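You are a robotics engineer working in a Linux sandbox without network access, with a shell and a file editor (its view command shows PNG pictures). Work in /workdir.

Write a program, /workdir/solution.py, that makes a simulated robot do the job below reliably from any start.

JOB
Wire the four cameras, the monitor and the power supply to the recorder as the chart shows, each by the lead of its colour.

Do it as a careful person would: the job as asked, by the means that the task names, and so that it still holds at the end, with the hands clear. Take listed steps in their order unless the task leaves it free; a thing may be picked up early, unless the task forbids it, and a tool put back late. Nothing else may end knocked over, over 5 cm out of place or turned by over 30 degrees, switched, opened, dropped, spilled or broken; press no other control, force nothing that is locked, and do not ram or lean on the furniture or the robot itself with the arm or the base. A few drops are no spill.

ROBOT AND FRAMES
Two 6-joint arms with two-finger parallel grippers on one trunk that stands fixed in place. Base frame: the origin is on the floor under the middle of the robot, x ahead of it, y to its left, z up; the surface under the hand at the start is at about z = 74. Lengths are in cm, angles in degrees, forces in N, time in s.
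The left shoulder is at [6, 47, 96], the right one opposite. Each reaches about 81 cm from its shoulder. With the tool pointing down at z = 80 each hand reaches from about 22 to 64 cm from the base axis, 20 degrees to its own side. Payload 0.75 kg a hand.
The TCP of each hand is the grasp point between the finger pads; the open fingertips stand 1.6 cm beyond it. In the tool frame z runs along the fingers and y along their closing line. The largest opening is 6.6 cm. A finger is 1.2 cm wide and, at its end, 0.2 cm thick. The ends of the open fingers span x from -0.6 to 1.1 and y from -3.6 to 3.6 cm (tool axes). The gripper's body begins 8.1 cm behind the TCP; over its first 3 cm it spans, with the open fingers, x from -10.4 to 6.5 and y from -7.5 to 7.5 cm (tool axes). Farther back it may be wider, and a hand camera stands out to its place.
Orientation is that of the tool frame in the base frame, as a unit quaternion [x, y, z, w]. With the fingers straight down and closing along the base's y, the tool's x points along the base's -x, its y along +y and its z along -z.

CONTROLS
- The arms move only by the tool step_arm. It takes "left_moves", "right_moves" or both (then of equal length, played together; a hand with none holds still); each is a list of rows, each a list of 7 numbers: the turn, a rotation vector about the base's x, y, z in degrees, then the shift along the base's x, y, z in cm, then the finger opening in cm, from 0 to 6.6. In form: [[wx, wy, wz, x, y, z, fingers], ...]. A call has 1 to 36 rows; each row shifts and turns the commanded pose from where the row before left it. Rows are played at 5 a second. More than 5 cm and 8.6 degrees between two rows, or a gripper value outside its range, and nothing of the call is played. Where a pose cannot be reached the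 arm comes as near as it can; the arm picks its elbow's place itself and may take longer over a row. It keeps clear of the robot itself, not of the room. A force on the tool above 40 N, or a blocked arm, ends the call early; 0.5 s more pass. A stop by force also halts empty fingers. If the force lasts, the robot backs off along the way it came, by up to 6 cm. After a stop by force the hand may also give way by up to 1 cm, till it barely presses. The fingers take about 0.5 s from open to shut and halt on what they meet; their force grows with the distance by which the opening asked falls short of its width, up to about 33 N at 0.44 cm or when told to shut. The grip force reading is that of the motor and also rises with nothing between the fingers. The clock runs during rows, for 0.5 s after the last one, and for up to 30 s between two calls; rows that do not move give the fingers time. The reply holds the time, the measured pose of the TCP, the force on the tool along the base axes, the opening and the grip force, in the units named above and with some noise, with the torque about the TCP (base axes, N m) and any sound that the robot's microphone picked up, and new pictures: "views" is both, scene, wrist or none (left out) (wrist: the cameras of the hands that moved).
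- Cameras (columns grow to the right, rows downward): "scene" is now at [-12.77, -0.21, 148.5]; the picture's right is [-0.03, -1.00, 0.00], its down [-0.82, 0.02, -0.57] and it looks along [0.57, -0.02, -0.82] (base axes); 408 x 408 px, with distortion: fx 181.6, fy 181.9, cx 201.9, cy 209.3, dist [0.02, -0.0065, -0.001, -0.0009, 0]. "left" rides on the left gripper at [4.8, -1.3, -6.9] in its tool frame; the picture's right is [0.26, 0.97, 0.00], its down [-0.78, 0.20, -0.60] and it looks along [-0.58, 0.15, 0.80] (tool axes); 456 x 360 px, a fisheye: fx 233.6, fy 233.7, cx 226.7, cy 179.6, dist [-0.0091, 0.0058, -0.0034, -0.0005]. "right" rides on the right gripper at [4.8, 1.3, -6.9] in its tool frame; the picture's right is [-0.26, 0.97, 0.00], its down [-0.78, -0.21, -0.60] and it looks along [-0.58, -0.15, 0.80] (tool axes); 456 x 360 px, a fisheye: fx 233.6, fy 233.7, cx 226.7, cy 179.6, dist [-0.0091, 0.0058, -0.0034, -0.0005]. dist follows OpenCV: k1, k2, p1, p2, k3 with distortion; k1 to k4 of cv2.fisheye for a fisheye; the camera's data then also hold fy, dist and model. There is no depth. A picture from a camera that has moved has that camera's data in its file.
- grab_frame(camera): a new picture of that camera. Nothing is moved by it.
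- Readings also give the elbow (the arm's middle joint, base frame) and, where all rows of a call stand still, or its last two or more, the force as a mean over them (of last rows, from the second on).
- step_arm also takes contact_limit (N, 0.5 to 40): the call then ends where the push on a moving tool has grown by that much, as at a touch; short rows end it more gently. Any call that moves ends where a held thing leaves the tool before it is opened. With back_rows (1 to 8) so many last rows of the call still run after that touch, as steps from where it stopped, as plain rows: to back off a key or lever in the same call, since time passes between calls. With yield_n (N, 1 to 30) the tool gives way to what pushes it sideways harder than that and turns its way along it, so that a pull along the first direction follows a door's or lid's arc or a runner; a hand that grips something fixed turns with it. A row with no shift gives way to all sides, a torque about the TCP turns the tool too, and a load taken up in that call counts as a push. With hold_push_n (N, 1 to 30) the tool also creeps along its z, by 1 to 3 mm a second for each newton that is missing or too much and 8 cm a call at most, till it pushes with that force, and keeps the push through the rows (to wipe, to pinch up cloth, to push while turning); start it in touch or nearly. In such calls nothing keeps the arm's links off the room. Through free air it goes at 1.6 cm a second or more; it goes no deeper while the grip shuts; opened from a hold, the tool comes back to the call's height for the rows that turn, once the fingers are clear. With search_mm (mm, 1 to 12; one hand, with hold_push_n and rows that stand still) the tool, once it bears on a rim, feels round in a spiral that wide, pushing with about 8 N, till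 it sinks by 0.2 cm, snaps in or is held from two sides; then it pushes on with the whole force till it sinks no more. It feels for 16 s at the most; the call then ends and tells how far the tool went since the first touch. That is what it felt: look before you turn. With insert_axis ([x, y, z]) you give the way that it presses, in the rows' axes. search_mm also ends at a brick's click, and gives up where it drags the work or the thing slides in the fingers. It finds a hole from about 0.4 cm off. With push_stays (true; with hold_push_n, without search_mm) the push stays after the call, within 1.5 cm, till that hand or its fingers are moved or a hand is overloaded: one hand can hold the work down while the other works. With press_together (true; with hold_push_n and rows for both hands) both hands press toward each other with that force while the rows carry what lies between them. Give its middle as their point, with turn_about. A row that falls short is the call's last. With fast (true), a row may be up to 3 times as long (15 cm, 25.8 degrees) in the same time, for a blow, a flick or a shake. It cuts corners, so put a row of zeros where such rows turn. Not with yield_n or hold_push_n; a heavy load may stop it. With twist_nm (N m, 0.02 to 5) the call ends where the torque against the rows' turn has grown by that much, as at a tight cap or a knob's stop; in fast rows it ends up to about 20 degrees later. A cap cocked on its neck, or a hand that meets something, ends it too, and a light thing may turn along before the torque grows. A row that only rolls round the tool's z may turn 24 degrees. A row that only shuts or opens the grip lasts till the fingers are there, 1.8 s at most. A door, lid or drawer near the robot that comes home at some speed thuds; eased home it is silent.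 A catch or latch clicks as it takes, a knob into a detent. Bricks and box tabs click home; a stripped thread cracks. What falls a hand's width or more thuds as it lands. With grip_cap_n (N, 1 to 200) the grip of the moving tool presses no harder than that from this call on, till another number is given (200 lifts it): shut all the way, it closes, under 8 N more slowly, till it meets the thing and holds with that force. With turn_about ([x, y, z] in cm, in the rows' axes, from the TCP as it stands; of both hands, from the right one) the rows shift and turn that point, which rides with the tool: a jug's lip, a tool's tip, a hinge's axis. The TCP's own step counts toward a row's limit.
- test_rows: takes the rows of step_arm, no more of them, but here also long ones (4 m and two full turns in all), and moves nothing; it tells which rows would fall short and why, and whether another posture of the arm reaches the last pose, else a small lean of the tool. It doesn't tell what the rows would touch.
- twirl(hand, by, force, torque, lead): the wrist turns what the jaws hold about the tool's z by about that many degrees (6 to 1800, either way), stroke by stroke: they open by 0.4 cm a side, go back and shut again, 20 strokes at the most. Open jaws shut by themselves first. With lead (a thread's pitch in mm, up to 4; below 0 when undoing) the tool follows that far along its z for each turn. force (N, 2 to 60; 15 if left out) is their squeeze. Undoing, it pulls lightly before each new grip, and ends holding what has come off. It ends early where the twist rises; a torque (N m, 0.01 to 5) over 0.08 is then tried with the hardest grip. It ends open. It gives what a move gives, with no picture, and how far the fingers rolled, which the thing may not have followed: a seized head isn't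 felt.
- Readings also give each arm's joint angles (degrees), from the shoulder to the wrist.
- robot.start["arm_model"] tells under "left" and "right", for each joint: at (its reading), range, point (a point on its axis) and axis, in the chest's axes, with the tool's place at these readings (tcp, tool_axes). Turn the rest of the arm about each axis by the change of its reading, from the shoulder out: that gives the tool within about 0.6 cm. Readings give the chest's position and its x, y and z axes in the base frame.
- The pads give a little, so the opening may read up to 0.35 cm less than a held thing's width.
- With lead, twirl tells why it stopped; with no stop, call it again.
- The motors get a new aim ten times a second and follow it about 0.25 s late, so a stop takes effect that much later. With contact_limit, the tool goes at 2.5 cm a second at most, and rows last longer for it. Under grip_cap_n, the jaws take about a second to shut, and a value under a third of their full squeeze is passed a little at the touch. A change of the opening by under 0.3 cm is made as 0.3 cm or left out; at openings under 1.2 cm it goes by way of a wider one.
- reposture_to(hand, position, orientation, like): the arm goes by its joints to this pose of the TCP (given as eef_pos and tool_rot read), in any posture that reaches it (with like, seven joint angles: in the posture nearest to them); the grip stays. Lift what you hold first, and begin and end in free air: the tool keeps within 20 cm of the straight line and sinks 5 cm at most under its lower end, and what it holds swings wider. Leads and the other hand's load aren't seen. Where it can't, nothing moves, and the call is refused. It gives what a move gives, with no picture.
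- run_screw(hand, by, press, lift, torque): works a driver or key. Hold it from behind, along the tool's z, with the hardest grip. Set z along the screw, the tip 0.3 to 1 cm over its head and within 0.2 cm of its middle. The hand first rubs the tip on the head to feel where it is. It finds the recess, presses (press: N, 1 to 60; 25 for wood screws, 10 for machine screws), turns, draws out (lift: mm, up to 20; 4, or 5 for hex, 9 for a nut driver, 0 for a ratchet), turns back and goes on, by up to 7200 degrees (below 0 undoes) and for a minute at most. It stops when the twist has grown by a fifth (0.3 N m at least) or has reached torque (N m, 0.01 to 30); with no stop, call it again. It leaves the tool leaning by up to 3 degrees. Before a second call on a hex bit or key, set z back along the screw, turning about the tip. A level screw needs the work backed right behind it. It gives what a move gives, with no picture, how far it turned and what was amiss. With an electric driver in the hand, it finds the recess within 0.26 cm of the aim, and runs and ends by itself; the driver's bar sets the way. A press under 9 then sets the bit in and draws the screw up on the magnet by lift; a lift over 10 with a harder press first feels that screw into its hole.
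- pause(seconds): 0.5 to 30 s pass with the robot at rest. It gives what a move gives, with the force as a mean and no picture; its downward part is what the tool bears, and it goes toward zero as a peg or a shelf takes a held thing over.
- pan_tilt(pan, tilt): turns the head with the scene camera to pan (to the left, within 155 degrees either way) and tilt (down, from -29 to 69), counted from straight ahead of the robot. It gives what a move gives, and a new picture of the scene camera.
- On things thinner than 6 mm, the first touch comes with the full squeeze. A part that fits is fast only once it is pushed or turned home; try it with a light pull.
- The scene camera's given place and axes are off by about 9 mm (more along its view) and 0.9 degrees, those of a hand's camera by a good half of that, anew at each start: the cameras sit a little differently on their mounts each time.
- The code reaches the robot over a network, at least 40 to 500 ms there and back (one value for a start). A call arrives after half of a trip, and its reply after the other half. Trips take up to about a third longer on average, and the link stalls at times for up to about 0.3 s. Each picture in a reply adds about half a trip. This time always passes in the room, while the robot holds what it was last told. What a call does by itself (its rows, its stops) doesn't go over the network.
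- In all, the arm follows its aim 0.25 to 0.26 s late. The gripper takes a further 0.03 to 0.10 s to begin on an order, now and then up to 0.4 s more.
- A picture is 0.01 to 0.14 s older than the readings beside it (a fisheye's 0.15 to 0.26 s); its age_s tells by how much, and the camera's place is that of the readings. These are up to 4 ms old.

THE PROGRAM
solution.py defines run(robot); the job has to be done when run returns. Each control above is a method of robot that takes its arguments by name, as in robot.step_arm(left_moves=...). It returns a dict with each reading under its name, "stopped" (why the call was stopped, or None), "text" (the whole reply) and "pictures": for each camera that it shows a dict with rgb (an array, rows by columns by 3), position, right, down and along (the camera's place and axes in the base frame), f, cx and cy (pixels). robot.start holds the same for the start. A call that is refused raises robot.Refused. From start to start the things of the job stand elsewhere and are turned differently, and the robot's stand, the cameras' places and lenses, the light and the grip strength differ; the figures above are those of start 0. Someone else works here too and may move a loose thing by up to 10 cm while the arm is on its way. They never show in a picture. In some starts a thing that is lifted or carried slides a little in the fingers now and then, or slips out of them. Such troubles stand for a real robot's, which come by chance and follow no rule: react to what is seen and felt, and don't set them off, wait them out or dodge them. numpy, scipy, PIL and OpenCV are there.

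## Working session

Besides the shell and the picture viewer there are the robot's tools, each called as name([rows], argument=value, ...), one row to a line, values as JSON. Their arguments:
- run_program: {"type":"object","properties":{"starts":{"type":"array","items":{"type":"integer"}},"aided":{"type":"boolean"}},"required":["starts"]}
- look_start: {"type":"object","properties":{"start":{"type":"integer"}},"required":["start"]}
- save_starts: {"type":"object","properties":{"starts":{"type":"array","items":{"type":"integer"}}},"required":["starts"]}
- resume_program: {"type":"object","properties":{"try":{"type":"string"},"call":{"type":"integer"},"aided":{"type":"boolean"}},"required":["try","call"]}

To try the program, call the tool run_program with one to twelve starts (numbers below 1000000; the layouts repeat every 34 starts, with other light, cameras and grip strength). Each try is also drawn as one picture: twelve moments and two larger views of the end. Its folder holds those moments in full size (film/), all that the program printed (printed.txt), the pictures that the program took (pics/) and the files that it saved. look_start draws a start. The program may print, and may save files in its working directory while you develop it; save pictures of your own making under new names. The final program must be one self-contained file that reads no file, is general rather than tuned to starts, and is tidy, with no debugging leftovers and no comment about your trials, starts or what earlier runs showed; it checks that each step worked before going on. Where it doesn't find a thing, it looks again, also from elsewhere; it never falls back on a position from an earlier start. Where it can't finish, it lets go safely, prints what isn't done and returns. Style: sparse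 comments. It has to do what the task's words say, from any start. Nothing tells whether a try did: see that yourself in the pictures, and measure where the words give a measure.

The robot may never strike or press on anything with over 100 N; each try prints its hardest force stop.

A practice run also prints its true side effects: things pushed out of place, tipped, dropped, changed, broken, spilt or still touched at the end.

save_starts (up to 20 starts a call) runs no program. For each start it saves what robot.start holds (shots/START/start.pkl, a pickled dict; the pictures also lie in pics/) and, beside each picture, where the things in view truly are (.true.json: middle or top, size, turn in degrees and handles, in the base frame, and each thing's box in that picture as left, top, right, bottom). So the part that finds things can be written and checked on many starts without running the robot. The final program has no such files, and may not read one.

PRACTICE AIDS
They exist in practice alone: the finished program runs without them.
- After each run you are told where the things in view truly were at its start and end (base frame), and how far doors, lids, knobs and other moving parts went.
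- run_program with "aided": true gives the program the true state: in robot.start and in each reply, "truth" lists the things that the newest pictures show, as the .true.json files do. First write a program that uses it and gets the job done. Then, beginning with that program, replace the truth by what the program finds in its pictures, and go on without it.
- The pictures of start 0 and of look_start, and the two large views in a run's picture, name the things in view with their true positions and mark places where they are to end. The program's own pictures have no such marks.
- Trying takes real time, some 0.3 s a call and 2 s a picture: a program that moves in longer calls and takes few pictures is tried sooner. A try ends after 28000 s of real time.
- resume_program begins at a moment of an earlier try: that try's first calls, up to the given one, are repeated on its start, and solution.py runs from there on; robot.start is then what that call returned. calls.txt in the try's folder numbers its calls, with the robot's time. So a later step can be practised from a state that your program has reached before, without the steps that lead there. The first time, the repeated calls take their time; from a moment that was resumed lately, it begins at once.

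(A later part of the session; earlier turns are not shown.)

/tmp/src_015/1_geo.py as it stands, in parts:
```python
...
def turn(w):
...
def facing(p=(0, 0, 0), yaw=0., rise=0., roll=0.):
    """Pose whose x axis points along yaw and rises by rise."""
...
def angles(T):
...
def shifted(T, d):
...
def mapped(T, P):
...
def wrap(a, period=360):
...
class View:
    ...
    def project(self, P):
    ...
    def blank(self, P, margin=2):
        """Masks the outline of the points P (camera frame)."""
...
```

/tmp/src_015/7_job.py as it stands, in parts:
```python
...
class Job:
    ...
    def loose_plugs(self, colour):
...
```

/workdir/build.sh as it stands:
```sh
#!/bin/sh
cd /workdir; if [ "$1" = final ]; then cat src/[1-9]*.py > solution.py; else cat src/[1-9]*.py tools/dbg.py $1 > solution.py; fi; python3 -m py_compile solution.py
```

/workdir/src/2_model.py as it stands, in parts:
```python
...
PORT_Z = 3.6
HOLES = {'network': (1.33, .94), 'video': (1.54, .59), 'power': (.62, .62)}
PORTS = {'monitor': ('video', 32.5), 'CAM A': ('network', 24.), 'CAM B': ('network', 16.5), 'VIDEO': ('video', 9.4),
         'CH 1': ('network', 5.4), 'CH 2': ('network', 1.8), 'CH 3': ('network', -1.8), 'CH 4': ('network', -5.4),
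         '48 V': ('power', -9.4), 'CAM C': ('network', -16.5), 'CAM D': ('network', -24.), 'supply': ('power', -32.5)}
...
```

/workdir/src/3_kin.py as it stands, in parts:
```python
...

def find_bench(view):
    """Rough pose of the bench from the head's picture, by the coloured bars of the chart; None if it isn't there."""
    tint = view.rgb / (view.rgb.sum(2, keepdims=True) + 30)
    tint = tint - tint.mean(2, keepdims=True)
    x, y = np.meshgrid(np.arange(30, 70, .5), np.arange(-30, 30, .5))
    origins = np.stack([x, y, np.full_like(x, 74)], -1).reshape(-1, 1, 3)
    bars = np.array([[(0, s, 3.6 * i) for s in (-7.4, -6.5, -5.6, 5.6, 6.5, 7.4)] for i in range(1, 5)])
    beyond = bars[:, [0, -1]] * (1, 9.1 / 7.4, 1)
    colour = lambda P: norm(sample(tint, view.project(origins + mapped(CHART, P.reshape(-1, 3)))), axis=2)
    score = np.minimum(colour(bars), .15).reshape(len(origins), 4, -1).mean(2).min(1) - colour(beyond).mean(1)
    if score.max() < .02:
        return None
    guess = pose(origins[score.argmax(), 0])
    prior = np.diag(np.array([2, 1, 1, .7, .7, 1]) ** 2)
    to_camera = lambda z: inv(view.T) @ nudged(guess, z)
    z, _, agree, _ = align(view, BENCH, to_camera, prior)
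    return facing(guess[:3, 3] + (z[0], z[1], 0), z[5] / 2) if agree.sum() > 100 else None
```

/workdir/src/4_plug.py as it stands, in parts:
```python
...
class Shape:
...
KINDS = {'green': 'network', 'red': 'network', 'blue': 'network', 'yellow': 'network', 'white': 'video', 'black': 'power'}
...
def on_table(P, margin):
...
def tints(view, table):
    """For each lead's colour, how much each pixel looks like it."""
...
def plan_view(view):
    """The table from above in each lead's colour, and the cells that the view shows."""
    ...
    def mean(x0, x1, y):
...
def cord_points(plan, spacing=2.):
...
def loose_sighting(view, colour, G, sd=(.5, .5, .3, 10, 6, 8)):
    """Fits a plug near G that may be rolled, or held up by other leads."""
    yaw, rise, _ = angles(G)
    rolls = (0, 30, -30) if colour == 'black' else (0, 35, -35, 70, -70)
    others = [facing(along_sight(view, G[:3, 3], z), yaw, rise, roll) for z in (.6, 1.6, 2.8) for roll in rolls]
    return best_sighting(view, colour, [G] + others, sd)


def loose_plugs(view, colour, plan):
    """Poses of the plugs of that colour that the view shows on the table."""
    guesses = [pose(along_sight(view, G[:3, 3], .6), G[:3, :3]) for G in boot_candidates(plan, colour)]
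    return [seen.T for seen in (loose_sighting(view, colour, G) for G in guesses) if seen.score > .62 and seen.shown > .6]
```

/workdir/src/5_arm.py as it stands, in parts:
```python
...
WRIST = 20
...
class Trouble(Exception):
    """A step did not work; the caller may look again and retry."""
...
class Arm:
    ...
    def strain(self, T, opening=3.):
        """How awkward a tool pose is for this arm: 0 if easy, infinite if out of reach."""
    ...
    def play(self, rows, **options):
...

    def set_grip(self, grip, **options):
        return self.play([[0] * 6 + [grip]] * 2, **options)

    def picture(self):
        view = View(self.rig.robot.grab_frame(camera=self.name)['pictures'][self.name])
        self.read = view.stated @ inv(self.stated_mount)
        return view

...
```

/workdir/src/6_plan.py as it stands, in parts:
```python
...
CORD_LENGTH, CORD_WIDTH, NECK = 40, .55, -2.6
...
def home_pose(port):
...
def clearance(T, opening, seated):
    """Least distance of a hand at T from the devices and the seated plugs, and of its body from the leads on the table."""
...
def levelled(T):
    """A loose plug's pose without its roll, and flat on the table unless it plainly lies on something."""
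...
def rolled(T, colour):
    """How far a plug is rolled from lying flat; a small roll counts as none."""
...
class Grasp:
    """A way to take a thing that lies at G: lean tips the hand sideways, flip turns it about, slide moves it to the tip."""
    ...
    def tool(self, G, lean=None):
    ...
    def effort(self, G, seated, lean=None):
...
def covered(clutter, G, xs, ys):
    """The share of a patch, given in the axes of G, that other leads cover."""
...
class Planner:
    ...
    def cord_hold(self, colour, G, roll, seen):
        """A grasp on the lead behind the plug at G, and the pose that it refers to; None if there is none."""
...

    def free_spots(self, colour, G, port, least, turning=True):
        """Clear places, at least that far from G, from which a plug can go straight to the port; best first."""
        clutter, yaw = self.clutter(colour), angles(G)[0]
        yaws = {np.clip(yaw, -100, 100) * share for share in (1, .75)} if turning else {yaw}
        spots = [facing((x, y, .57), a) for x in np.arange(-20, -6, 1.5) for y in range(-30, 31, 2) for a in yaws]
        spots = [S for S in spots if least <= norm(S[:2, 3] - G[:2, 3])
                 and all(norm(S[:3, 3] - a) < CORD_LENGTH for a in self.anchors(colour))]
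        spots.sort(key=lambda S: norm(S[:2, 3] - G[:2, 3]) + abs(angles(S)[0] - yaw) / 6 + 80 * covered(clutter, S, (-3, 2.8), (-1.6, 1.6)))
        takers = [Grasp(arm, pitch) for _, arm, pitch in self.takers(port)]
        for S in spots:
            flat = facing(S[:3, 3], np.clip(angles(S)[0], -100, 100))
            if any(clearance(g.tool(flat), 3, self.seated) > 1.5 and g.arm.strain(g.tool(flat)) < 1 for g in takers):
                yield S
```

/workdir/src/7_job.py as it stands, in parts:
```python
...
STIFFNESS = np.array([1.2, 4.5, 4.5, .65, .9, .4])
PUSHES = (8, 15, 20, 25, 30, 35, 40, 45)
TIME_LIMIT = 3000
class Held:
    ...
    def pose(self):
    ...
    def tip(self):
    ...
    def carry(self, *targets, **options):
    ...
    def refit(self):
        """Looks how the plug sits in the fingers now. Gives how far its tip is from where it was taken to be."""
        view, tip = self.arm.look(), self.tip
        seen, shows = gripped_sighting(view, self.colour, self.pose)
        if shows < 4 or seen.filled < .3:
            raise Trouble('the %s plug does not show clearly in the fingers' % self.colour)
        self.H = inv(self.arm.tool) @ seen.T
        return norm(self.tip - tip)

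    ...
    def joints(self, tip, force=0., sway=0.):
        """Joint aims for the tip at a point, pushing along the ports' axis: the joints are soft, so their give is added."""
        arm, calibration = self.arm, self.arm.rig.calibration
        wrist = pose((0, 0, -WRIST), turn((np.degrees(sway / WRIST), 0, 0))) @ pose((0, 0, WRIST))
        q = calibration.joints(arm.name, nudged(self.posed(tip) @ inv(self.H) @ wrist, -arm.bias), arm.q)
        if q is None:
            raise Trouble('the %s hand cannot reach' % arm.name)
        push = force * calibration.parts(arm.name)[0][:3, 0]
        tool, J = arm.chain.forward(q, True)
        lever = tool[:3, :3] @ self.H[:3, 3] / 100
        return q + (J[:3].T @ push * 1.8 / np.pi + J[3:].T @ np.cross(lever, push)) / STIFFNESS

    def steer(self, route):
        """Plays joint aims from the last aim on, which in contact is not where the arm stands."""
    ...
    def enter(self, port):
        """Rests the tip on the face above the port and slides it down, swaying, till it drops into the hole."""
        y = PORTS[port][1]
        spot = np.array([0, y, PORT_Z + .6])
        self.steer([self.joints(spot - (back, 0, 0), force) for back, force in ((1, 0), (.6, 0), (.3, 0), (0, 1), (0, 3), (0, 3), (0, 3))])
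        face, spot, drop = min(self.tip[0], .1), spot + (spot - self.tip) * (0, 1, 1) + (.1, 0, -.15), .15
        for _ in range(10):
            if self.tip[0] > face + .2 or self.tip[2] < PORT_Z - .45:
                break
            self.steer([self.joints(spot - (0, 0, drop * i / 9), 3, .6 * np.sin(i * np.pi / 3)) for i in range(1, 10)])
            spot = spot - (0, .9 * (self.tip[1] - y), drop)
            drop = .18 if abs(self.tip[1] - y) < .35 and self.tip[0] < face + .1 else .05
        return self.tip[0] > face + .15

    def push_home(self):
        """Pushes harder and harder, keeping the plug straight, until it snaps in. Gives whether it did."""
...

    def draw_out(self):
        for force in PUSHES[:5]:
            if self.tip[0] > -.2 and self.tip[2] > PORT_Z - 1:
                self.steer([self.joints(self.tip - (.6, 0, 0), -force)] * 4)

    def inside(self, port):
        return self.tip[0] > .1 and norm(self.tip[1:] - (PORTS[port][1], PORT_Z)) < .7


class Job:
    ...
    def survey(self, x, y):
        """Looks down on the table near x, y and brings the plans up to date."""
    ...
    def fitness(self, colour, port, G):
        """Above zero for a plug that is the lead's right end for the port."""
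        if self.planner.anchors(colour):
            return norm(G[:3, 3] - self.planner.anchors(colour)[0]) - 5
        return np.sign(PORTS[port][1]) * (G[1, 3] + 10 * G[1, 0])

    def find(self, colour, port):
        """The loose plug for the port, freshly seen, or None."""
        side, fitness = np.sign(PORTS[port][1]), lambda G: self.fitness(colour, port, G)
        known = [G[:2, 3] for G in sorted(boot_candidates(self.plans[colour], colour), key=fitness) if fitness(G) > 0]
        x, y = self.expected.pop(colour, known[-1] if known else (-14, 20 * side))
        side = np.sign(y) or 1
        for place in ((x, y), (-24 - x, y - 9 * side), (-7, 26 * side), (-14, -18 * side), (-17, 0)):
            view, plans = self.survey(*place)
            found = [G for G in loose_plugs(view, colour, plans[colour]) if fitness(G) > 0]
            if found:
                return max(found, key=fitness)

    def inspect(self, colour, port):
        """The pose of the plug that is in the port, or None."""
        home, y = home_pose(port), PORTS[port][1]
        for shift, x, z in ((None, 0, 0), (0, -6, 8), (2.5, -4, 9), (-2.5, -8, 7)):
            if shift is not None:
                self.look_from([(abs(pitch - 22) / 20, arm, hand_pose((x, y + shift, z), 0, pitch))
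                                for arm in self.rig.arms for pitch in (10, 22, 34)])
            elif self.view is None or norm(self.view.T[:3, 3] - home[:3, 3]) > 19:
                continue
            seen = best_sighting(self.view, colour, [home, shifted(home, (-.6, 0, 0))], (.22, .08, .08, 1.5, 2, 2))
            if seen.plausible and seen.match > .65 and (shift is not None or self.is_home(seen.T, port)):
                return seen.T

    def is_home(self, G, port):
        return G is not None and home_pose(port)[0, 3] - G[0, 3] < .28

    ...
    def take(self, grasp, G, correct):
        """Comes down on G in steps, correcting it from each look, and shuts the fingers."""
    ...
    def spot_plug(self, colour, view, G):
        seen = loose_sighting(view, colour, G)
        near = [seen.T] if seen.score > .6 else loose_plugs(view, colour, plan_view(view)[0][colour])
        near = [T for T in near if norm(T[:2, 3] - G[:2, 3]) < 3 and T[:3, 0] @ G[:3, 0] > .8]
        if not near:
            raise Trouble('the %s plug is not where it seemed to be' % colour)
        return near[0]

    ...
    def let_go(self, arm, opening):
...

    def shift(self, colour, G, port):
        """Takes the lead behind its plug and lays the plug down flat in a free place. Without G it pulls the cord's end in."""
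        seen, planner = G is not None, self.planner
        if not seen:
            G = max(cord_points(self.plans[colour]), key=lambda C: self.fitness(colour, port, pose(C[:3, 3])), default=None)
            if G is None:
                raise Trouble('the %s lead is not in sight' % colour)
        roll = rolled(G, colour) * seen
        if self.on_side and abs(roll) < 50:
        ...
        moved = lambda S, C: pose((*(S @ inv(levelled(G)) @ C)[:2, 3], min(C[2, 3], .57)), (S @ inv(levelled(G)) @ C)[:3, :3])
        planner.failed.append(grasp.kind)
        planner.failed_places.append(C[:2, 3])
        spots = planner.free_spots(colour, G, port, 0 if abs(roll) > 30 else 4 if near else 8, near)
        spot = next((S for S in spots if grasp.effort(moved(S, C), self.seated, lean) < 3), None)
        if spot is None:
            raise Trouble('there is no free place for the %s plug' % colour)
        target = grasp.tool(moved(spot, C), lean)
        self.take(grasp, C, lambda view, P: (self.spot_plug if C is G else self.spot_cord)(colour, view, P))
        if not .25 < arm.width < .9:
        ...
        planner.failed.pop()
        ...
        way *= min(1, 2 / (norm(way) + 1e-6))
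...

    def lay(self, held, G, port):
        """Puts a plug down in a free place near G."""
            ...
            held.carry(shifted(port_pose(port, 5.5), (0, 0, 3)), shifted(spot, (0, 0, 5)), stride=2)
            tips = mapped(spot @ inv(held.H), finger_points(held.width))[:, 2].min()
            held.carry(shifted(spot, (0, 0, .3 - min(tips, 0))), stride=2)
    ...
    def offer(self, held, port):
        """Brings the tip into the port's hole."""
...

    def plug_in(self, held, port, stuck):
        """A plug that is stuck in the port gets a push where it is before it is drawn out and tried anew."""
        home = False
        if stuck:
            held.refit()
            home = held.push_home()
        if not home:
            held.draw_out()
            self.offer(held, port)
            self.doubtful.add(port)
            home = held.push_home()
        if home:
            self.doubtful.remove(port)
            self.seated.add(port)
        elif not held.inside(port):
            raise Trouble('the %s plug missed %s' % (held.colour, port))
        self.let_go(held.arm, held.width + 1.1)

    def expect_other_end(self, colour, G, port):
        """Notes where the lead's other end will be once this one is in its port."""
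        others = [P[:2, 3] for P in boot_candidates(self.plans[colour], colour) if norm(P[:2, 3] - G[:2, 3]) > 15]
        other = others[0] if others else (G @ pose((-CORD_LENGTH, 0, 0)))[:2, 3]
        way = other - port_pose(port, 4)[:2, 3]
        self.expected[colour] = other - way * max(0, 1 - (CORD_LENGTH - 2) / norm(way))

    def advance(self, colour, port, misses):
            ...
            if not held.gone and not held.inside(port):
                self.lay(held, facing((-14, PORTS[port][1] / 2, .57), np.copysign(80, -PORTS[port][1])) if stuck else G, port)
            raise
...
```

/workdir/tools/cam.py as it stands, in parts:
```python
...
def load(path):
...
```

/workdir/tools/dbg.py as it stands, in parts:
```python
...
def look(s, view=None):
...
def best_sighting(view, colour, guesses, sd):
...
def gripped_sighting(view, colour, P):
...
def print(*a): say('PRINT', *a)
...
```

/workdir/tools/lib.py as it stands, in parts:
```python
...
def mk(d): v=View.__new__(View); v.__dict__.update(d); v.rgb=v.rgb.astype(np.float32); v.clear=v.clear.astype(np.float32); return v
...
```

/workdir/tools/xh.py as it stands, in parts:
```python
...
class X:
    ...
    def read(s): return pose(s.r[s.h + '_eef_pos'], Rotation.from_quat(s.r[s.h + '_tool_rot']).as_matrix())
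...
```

View /workdir/v/a.png

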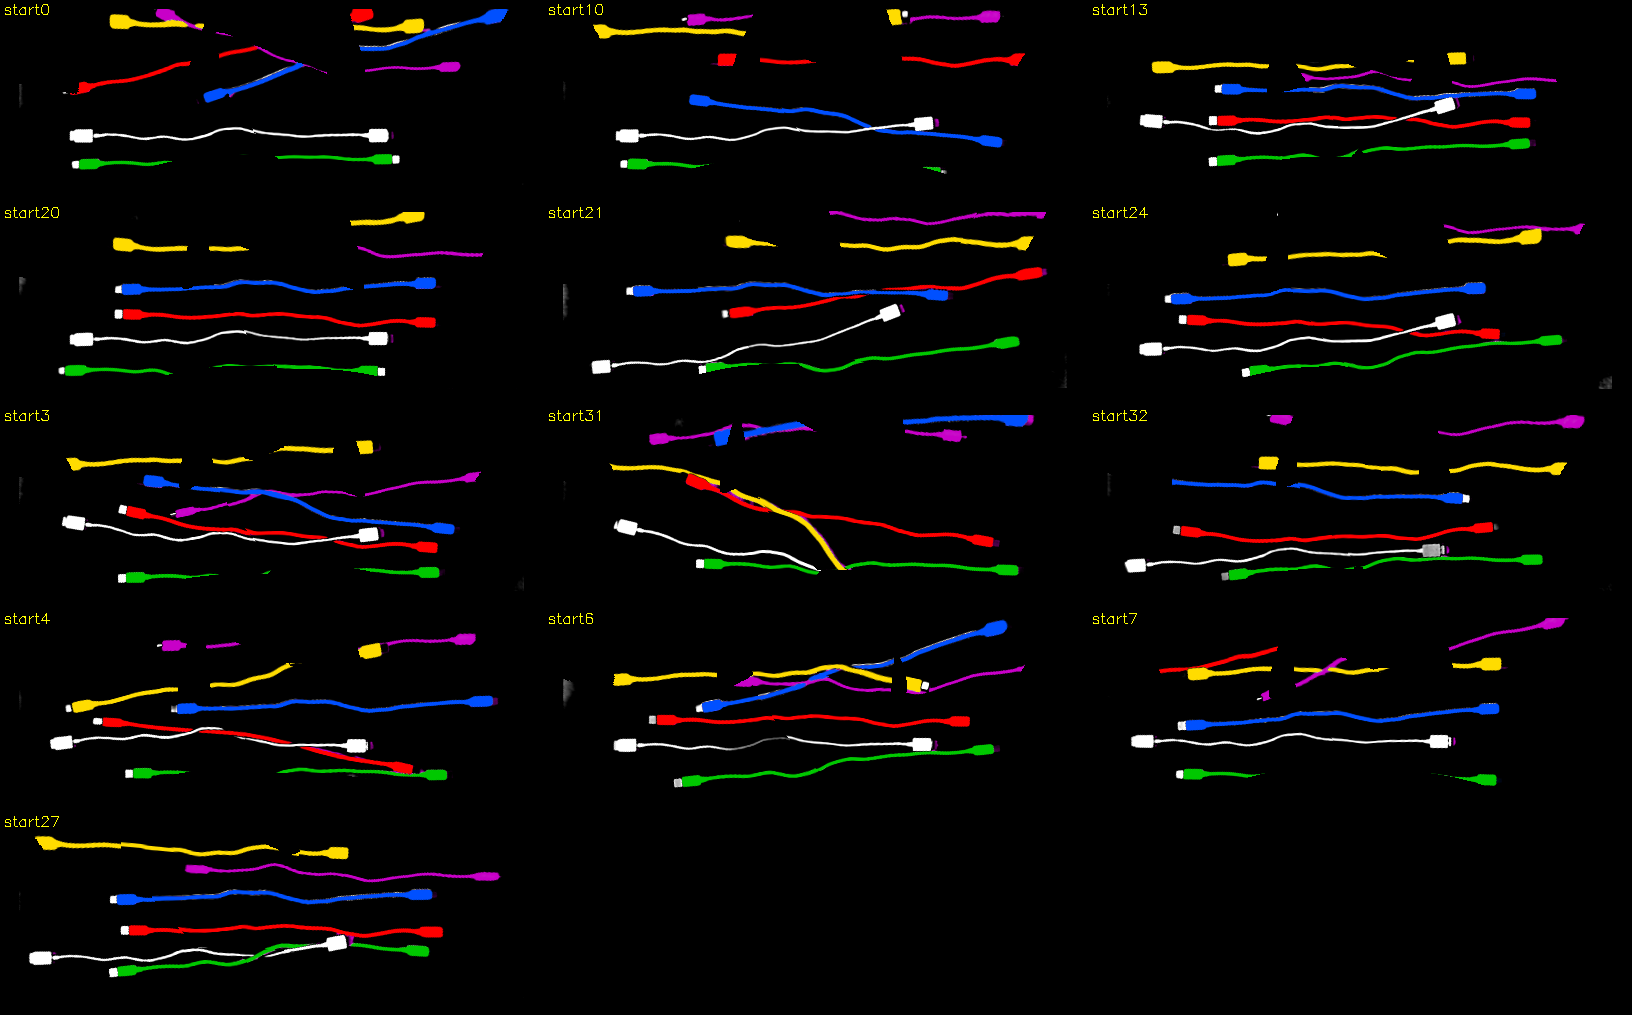

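```bash
cd /workdir && python3 - <<'E'
def sub(f,a,b,end=None):
    s=open(f).read()
    if end: i=s.index(a); j=s.index(end,i); s=s[:i]+b+s[j:]
    else:
        assert s.count(a)==1,(f,a,s.count(a)); s=s.replace(a,b)
    open(f,'w').write(s)
open('tools/sub.py','w').write('''def sub(f,a,b,end=None):
    import glob; f=glob.glob('/workdir/src/%s_*'%f)[0] if isinstance(f,int) else f; s=open(f).read(); assert s.count(a)==1,(f,a,s.count(a))
    if end: i=s.index(a); j=s.index(end,i); s=s[:i]+b+s[j:]
    else: s=s.replace(a,b)
    open(f,'w').write(s)
''')
exec(open('tools/sub.py').read())
sub(7,"turn((np.degrees(sway / WRIST), 0, 0))","turn((-np.degrees(sway / WRIST), 0, 0))")
sub(7,"        face, spot, drop = min(",'''        # Swaying frees the joints' friction, and the tip then creeps away from the shoulder.
        face, spot = min(self.tip[0], .1), spot + (spot - self.tip) * (0, 1, 1) + (.1, .4 * self.arm.side, -.15)
        middle, drop = 0, .15
        for _ in range(9):
            if self.tip[0] > face + .2 or self.tip[2] < PORT_Z - .45:
                break
            self.steer([self.joints(spot - (0, 0, drop * i / 9), 3, middle + .6 * np.sin(i * np.pi / 3)) for i in range(1, 10)])
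            miss = self.tip[1] - y - .1
            spot, middle = spot - (0, 0, drop), np.clip(middle - .8 * miss, -.8, .8)
            drop = .18 if abs(miss) < .4 and self.tip[0] < face + .1 else .05
''',"        return self.tip[0] > face + .15")
sub(7,"PUSHES = (8, 15, 20, 25, 30, 35, 40, 45)","PUSHES = (8, 14, 19, 24, 29, 35, 41, 47)")
sub(7,"        view, tip = self.arm.look(), self.tip\n","""        view, tip = self.arm.look(), self.tip
        mask_markings(view)
""")
sub(3,"def find_bench(view):",'''def mask_markings(view):
    """Masks the rims of the holes and the labels over them."""
    for kind, y in PORTS.values():
        w, h = HOLES[kind]
        rim = view.project(np.array([(0, y + s * w / 2, PORT_Z + t * h / 2) for s, t in ((-1, -1), (-1, 1), (1, 1), (1, -1))]))
        cv2.polylines(view.clear, [np.round(rim * 8).astype(np.int32)], True, 0, 5, shift=3)
        view.blank(mapped(inv(view.T), list(itertools.product([0], (y - 1.7, y + 1.7), (4.8, 5.6)))), 1)


def find_bench(view):''')
sub(5,"    def set_grip(self, grip, **options):",'''    def set_grip(self, grip):
        for _ in range(3):
            if not self.play([[0] * 6 + [grip]] * 2)['stopped']:
                break

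''',"    def picture(self):")
sub(4,"    return best_sighting(view, colour, [G] + others, sd)","""    about = [facing(G[:3, 3], yaw + 180, -rise, roll) for roll in rolls[:3]]
    return best_sighting(view, colour, [G] + others + about, sd)""")
sub(4,'''    """Poses of the plugs of that colour that the view shows on the table."""''','''    """Sightings of the plugs of that colour that the view shows on the table."""''')
sub(4,"    return [seen.T for seen in (loose_sighting","    return [seen for seen in (loose_sighting")
sub(4,"that may be rolled, or held up by other leads.","that may be rolled, held up by other leads, or point the other way.")
sub(7,"        return np.sign(PORTS[port][1]) * (G[1, 3] + 10 * G[1, 0])","        return np.sign(PORTS[port][1]) * (G[1, 3] + 40 * G[1, 0])")
sub(7,"        side = np.sign(y) or 1\n",'''        places = [(x, y)] + sorted(itertools.product((-7, -18), (-25, -9, 9, 25)), key=lambda p: abs(p[1] - y) - abs(p[0] - x) / 2)
        checks = 3
        while places:
            place = places.pop(0)
            view, plans = self.survey(*place)
            found = [seen for seen in loose_plugs(view, colour, plans[colour]) if fitness(seen.T) > 0]
            if found:
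                seen = max(found, key=lambda seen: fitness(seen.T) + 100 * seen.score)
                if seen.score > .82 or norm(seen.T[:2, 3] - place) < 4 or not checks:
                    return seen.T
                places.insert(0, seen.T[:2, 3])
                checks -= 1

''',"    def inspect(self")
sub(7,"        near = [seen.T] if seen.score > .6 else loose_plugs(view, colour, plan_view(view)[0][colour])\n        near = [T for T in near if norm(T[:2, 3] - G[:2, 3]) < 3 and T[:3, 0] @ G[:3, 0] > .8]",
"        near = [seen] if seen.score > .6 else loose_plugs(view, colour, plan_view(view)[0][colour])\n        near = [seen.T for seen in near if norm(seen.T[:2, 3] - G[:2, 3]) < 3 and seen.T[:3, 0] @ G[:3, 0] > .8]")
sub(6,"    def free_spots(self",'''    def free_spots(self, colour, port, wish, yaws):
        """Clear places near the wish from which a plug can go straight to the port; best first."""
        clutter, anchors = self.clutter(colour), self.anchors(colour)
        spots = [facing((x, y, .57), yaw) for x in np.arange(-19, -6, 1.5) for y in range(-30, 31, 2) for yaw in yaws]
        spots = [S for S in spots if all(norm(S[:3, 3] - anchor) < CORD_LENGTH for anchor in anchors)]
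        spots.sort(key=lambda S: norm(S[:2, 3] - wish) + abs(wrap(angles(S)[0] - yaws[0])) / 6 + max(0, -14 - S[0, 3])
                   + 80 * covered(clutter, S, (-3, 2.8), (-1.6, 1.6)))
        takers = [Grasp(arm, pitch) for _, arm, pitch in self.takers(port)]
        for S in spots:
            flat = facing(S[:3, 3], np.clip(angles(S)[0], -100, 100))
            if any(clearance(g.tool(flat), 3, self.seated) > 1.5 and g.arm.strain(g.tool(flat)) < 1.3 for g in takers):
                yield S
''',"            yield S\n")
s=open('src/6_plan.py').read(); s=s.replace("                yield S\n            yield S\n","                yield S\n"); open('src/6_plan.py','w').write(s)
sub(7,"    def shift(self, colour, G, port):",'''    def cord_end(self, colour, port):
        """Where a lead whose plug is not in sight leaves the table or ends, facing outwards."""
        points = cord_points(self.plans[colour])
        if not points:
            raise Trouble('the %s lead is not in sight' % colour)
        C = max(points, key=lambda C: self.fitness(colour, port, pose(C[:3, 3])) + 10 * (not on_table(C[:3, 3], 3) and C[0, 3] < -3))
        nearby = np.mean([P[:3, 3] for P in points if norm(P[:3, 3] - C[:3, 3]) < 12], 0)
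        return C @ facing(yaw=180 * ((C[:3, 3] - nearby) @ C[:3, 0] < 0))

    def shift(self, colour, G, port):
        """Takes the lead behind its plug and lays the plug down flat in a free place. Without G it pulls the cord's end in."""
        seen, planner = G is not None, self.planner
        G = G if seen else self.cord_end(colour, port)
        roll, yaw = rolled(G, colour) * seen, angles(G)[0]
        if self.on_side and abs(roll) < 50:
            roll = np.copysign(90, roll)
        hold = planner.cord_hold(colour, G, roll, seen)
        if hold is None:
            raise Trouble('no hand can get at the %s lead' % colour)
        grasp, C = hold
        arm, near = grasp.arm, seen and norm(C[:2, 3] - G[:2, 3]) < 7
        planner.failed.append(grasp.kind)
        planner.failed_places.append(C[:2, 3])
        wish = np.clip(G[:2, 3] + G[:2, 0] * (3 if near else -4 if seen else -13), (-13, -26), (-10, 26))
        yaws = [np.clip(yaw, -100, 100) * share for share in (1, .75)] if near else [yaw]
        spots = list(itertools.islice(planner.free_spots(colour, port, wish, yaws), 40))
        leans = [np.clip(grasp.lean - roll * share * (C is G), -36, 36) * share for share in (1, .6, 0)]
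        moved = lambda S: pose((*(S @ inv(levelled(G)) @ C)[:2, 3], min(C[2, 3], .57)), (S @ inv(levelled(G)) @ C)[:3, :3])
        lean, spot = next(((lean, S) for lean in leans for S in spots if grasp.effort(moved(S), self.seated, lean) < 3), (0, None))
        if spot is None:
            raise Trouble('there is no free place for the %s plug' % colour)
        target = grasp.tool(moved(spot), lean)
''',"        self.take(grasp, C, lambda")
sub(7,"    def lay(self, held, G, port):",'''    def lay(self, held, port):
        """Puts a plug down before the port; farther back its stiff cord would push other leads off the table."""
        arm, y = held.arm, PORTS[port][1]
        reached = lambda S: arm.strain(S @ inv(held.H)) < 5 and clearance(S @ inv(held.H), 3, self.seated) > 0
        spots = self.planner.free_spots(held.colour, port, (-8, y), np.sign(y) * np.array([0, 30]) * (1 if abs(y) > 10 else -1))
        spot = next((S for S in spots if reached(S) and all(abs(S[1, 3] - PORTS[p][1]) > 2.5 or S[0, 3] < -13 for p in self.seated)), None)
        if spot is not None:
            self.expected[held.colour] = spot[:2, 3]
            held.carry(shifted(spot, (0, 0, 5)), stride=2)
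''',"            tips = mapped(spot @ inv(held.H)")
sub(7,"                self.lay(held, facing((-14, PORTS[port][1] / 2, .57), np.copysign(80, -PORTS[port][1])) if stuck else G, port)","                self.lay(held, port)")
sub(7,"    def plug_in(self, held, port, stuck):",'''    def plug_in(self, held, port, stuck):
        """Only a snap shows that a plug is home. Without one it is drawn out and tried anew."""
        home = False
        if stuck:
            held.refit()
            home = held.push_home()
        for _ in range(3):
            if home:
                break
            held.draw_out()
            if held.inside(port):
                break
            self.doubtful.discard(port)
            self.offer(held, port)
            self.doubtful.add(port)
            home = held.push_home()
        if home:
            self.doubtful.remove(port)
            self.seated.add(port)
        elif not held.inside(port):
            self.doubtful.remove(port)
            raise Trouble('the %s plug missed %s' % (held.colour, port))
        self.let_go(held.arm, held.width + 1.1)

''',"    def expect_other_end(")
sub(7,"    def draw_out(self):",'''    def draw_out(self):
        for force in PUSHES[:5]:
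            if self.tip[0] > -.2 and self.tip[2] > PORT_Z - 1:
                self.steer([self.joints(self.tip - (.6, 0, 0), -force * share) for share in (.8, 1, 1, .5, 0)])

''',"    def inside(self")
sub(7,"home_pose(port)[0, 3] - G[0, 3] < .28","home_pose(port)[0, 3] - G[0, 3] < .3")
E
sed -n '/def offer/,/def plug_in/p' src/7_job.py; tail -5 src/6_plan.py
cat > /tmp/g.py <<'E'
exec(open('tools/lib.py').read())
import re
ims=[]; E={0:[],1:[]}
for run in sys.argv[1:]:
  L=pickle.load(open('runs/%s/log.pkl'%run,'rb')); last=None
  for i,e in enumerate(L):
    f=[f for f in e['fits'] if isinstance(f[2],str)]
    if not f: continue
    c,P,_,T0,_=f[0]
    if c not in('white','black') and i%4: continue
    t=min([t for t in e['truth'] if c in t['name'] and 'plug' in t['name']],key=lambda t:norm(mapped(inv(e['bench']),t['centre'])-T0[:3,3]),default=None)
    if t is None or norm(mapped(inv(e['bench']),t['centre'])-T0[:3,3])>2.5: continue
    v=mk(e['view']); v.tints=tints(v,e['view']['table']); mask_markings(v); s,sh=gripped_sighting(v,c,P)
    E[0].append((c,angles(T0)[1]-t['tilt']+90)); E[1].append((c,angles(s.T)[1]-t['tilt']+90,sh))
    if abs(E[0][-1][1]-E[1][-1][1])>3 or sh<5: print(run,i,c,'rise err old %.0f new %.0f shows %.1f f %.2f'%(E[0][-1][1],E[1][-1][1],sh,s.filled),(s.T-T0)[:3,3])
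for c in KINDS:
    for k in (0,1): a=np.array([x[1] for x in E[k] if x[0]==c]); print(c,k,len(a),'%.1f +- %.1f'%(a.mean(),a.std()) if len(a) else '',end='; ')
E
python3 /tmp/g.py 028_start4 028_start6 028_start13
```

```text
    def offer(self, held, port):
        """Brings the tip into the port's hole."""
        before = shifted(port_pose(port, 1.8), (0, 0, 1))
        held.carry(self.lift(held), shifted(port_pose(port, 5.5), (0, 0, 3)), before, stride=2, rest=2)
        for _ in range(5):
            slip = held.refit()
            if not held.fit_for(port, self.seated):
                raise Trouble('the %s plug sits badly in the fingers' % held.colour)
            if slip < .5 and norm(gap(held.pose, before) * (1, 1, .5, .1, .1, .1)) < 1.3:
                if held.enter(port):
                    return
                held.steer([held.joints(held.tip - (back, 0, 0)) for back in (1, 2, 2.5)])
            held.carry(shifted(port_pose(port, 4), (0, 0, 2)), before, stride=1.5, rest=2)
        raise Trouble('the %s plug does not go into %s' % (held.colour, port))

    def plug_in(self, held, port, stuck):
        takers = [Grasp(arm, pitch) for _, arm, pitch in self.takers(port)]
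        for S in spots:
            flat = facing(S[:3, 3], np.clip(angles(S)[0], -100, 100))
            if any(clearance(g.tool(flat), 3, self.seated) > 1.5 and g.arm.strain(g.tool(flat)) < 1.3 for g in takers):
                yield S
028_start6 54 white rise err old -4 new 6 shows 5.5 f 0.65 [-0.08 -0.03  0.23]
028_start6 55 white rise err old 1 new 10 shows 5.3 f 0.70 [-0.52 -0.04  0.7 ]
028_start6 61 white rise err old -4 new 1 shows 5.7 f 0.75 [ 0.07  0.02 -0.09]
028_start6 62 white rise err old -4 new -3 shows 4.5 f 0.61 [ 0.03  0.01 -0.02]
028_start6 63 white rise err old -4 new -0 shows 4.3 f 0.61 [ 0.05  0.   -0.07]
028_start6 72 white rise err old -2 new 8 shows 7.9 f 0.61 [-0.05  0.    0.26]
028_start13 39 white rise err old 7 new 4 shows 8.9 f 0.82 [ 0.05  0.04 -0.17]
028_start13 46 white rise err old 4 new -5 shows 9.3 f 0.73 [ 0.02  0.03 -0.1 ]
028_start13 55 white rise err old -4 new 1 shows 10.8 f 0.68 [0.03 0.   0.12]
green 0 1 -3.0 +- 0.0; green 1 1 -3.1 +- 0.0; red 0 0 ; red 1 0 ; blue 0 5 -1.5 +- 0.8; blue 1 5 -1.8 +- 0.9; yellow 0 0 ; yellow 1 0 ; white 0 32 -2.5 +- 2.5; white 1 32 -1.4 +- 3.6; black 0 6 -2.0 +- 1.6; black 1 6 -2.0 +- 1.6; 
```

```bash
cd /workdir && ./build.sh && wc -l src/*
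```

```text
  227 src/1_geo.py
   68 src/2_model.py
  139 src/3_kin.py
  233 src/4_plug.py
  200 src/5_arm.py
  153 src/6_plan.py
  440 src/7_job.py
 1460 total
```

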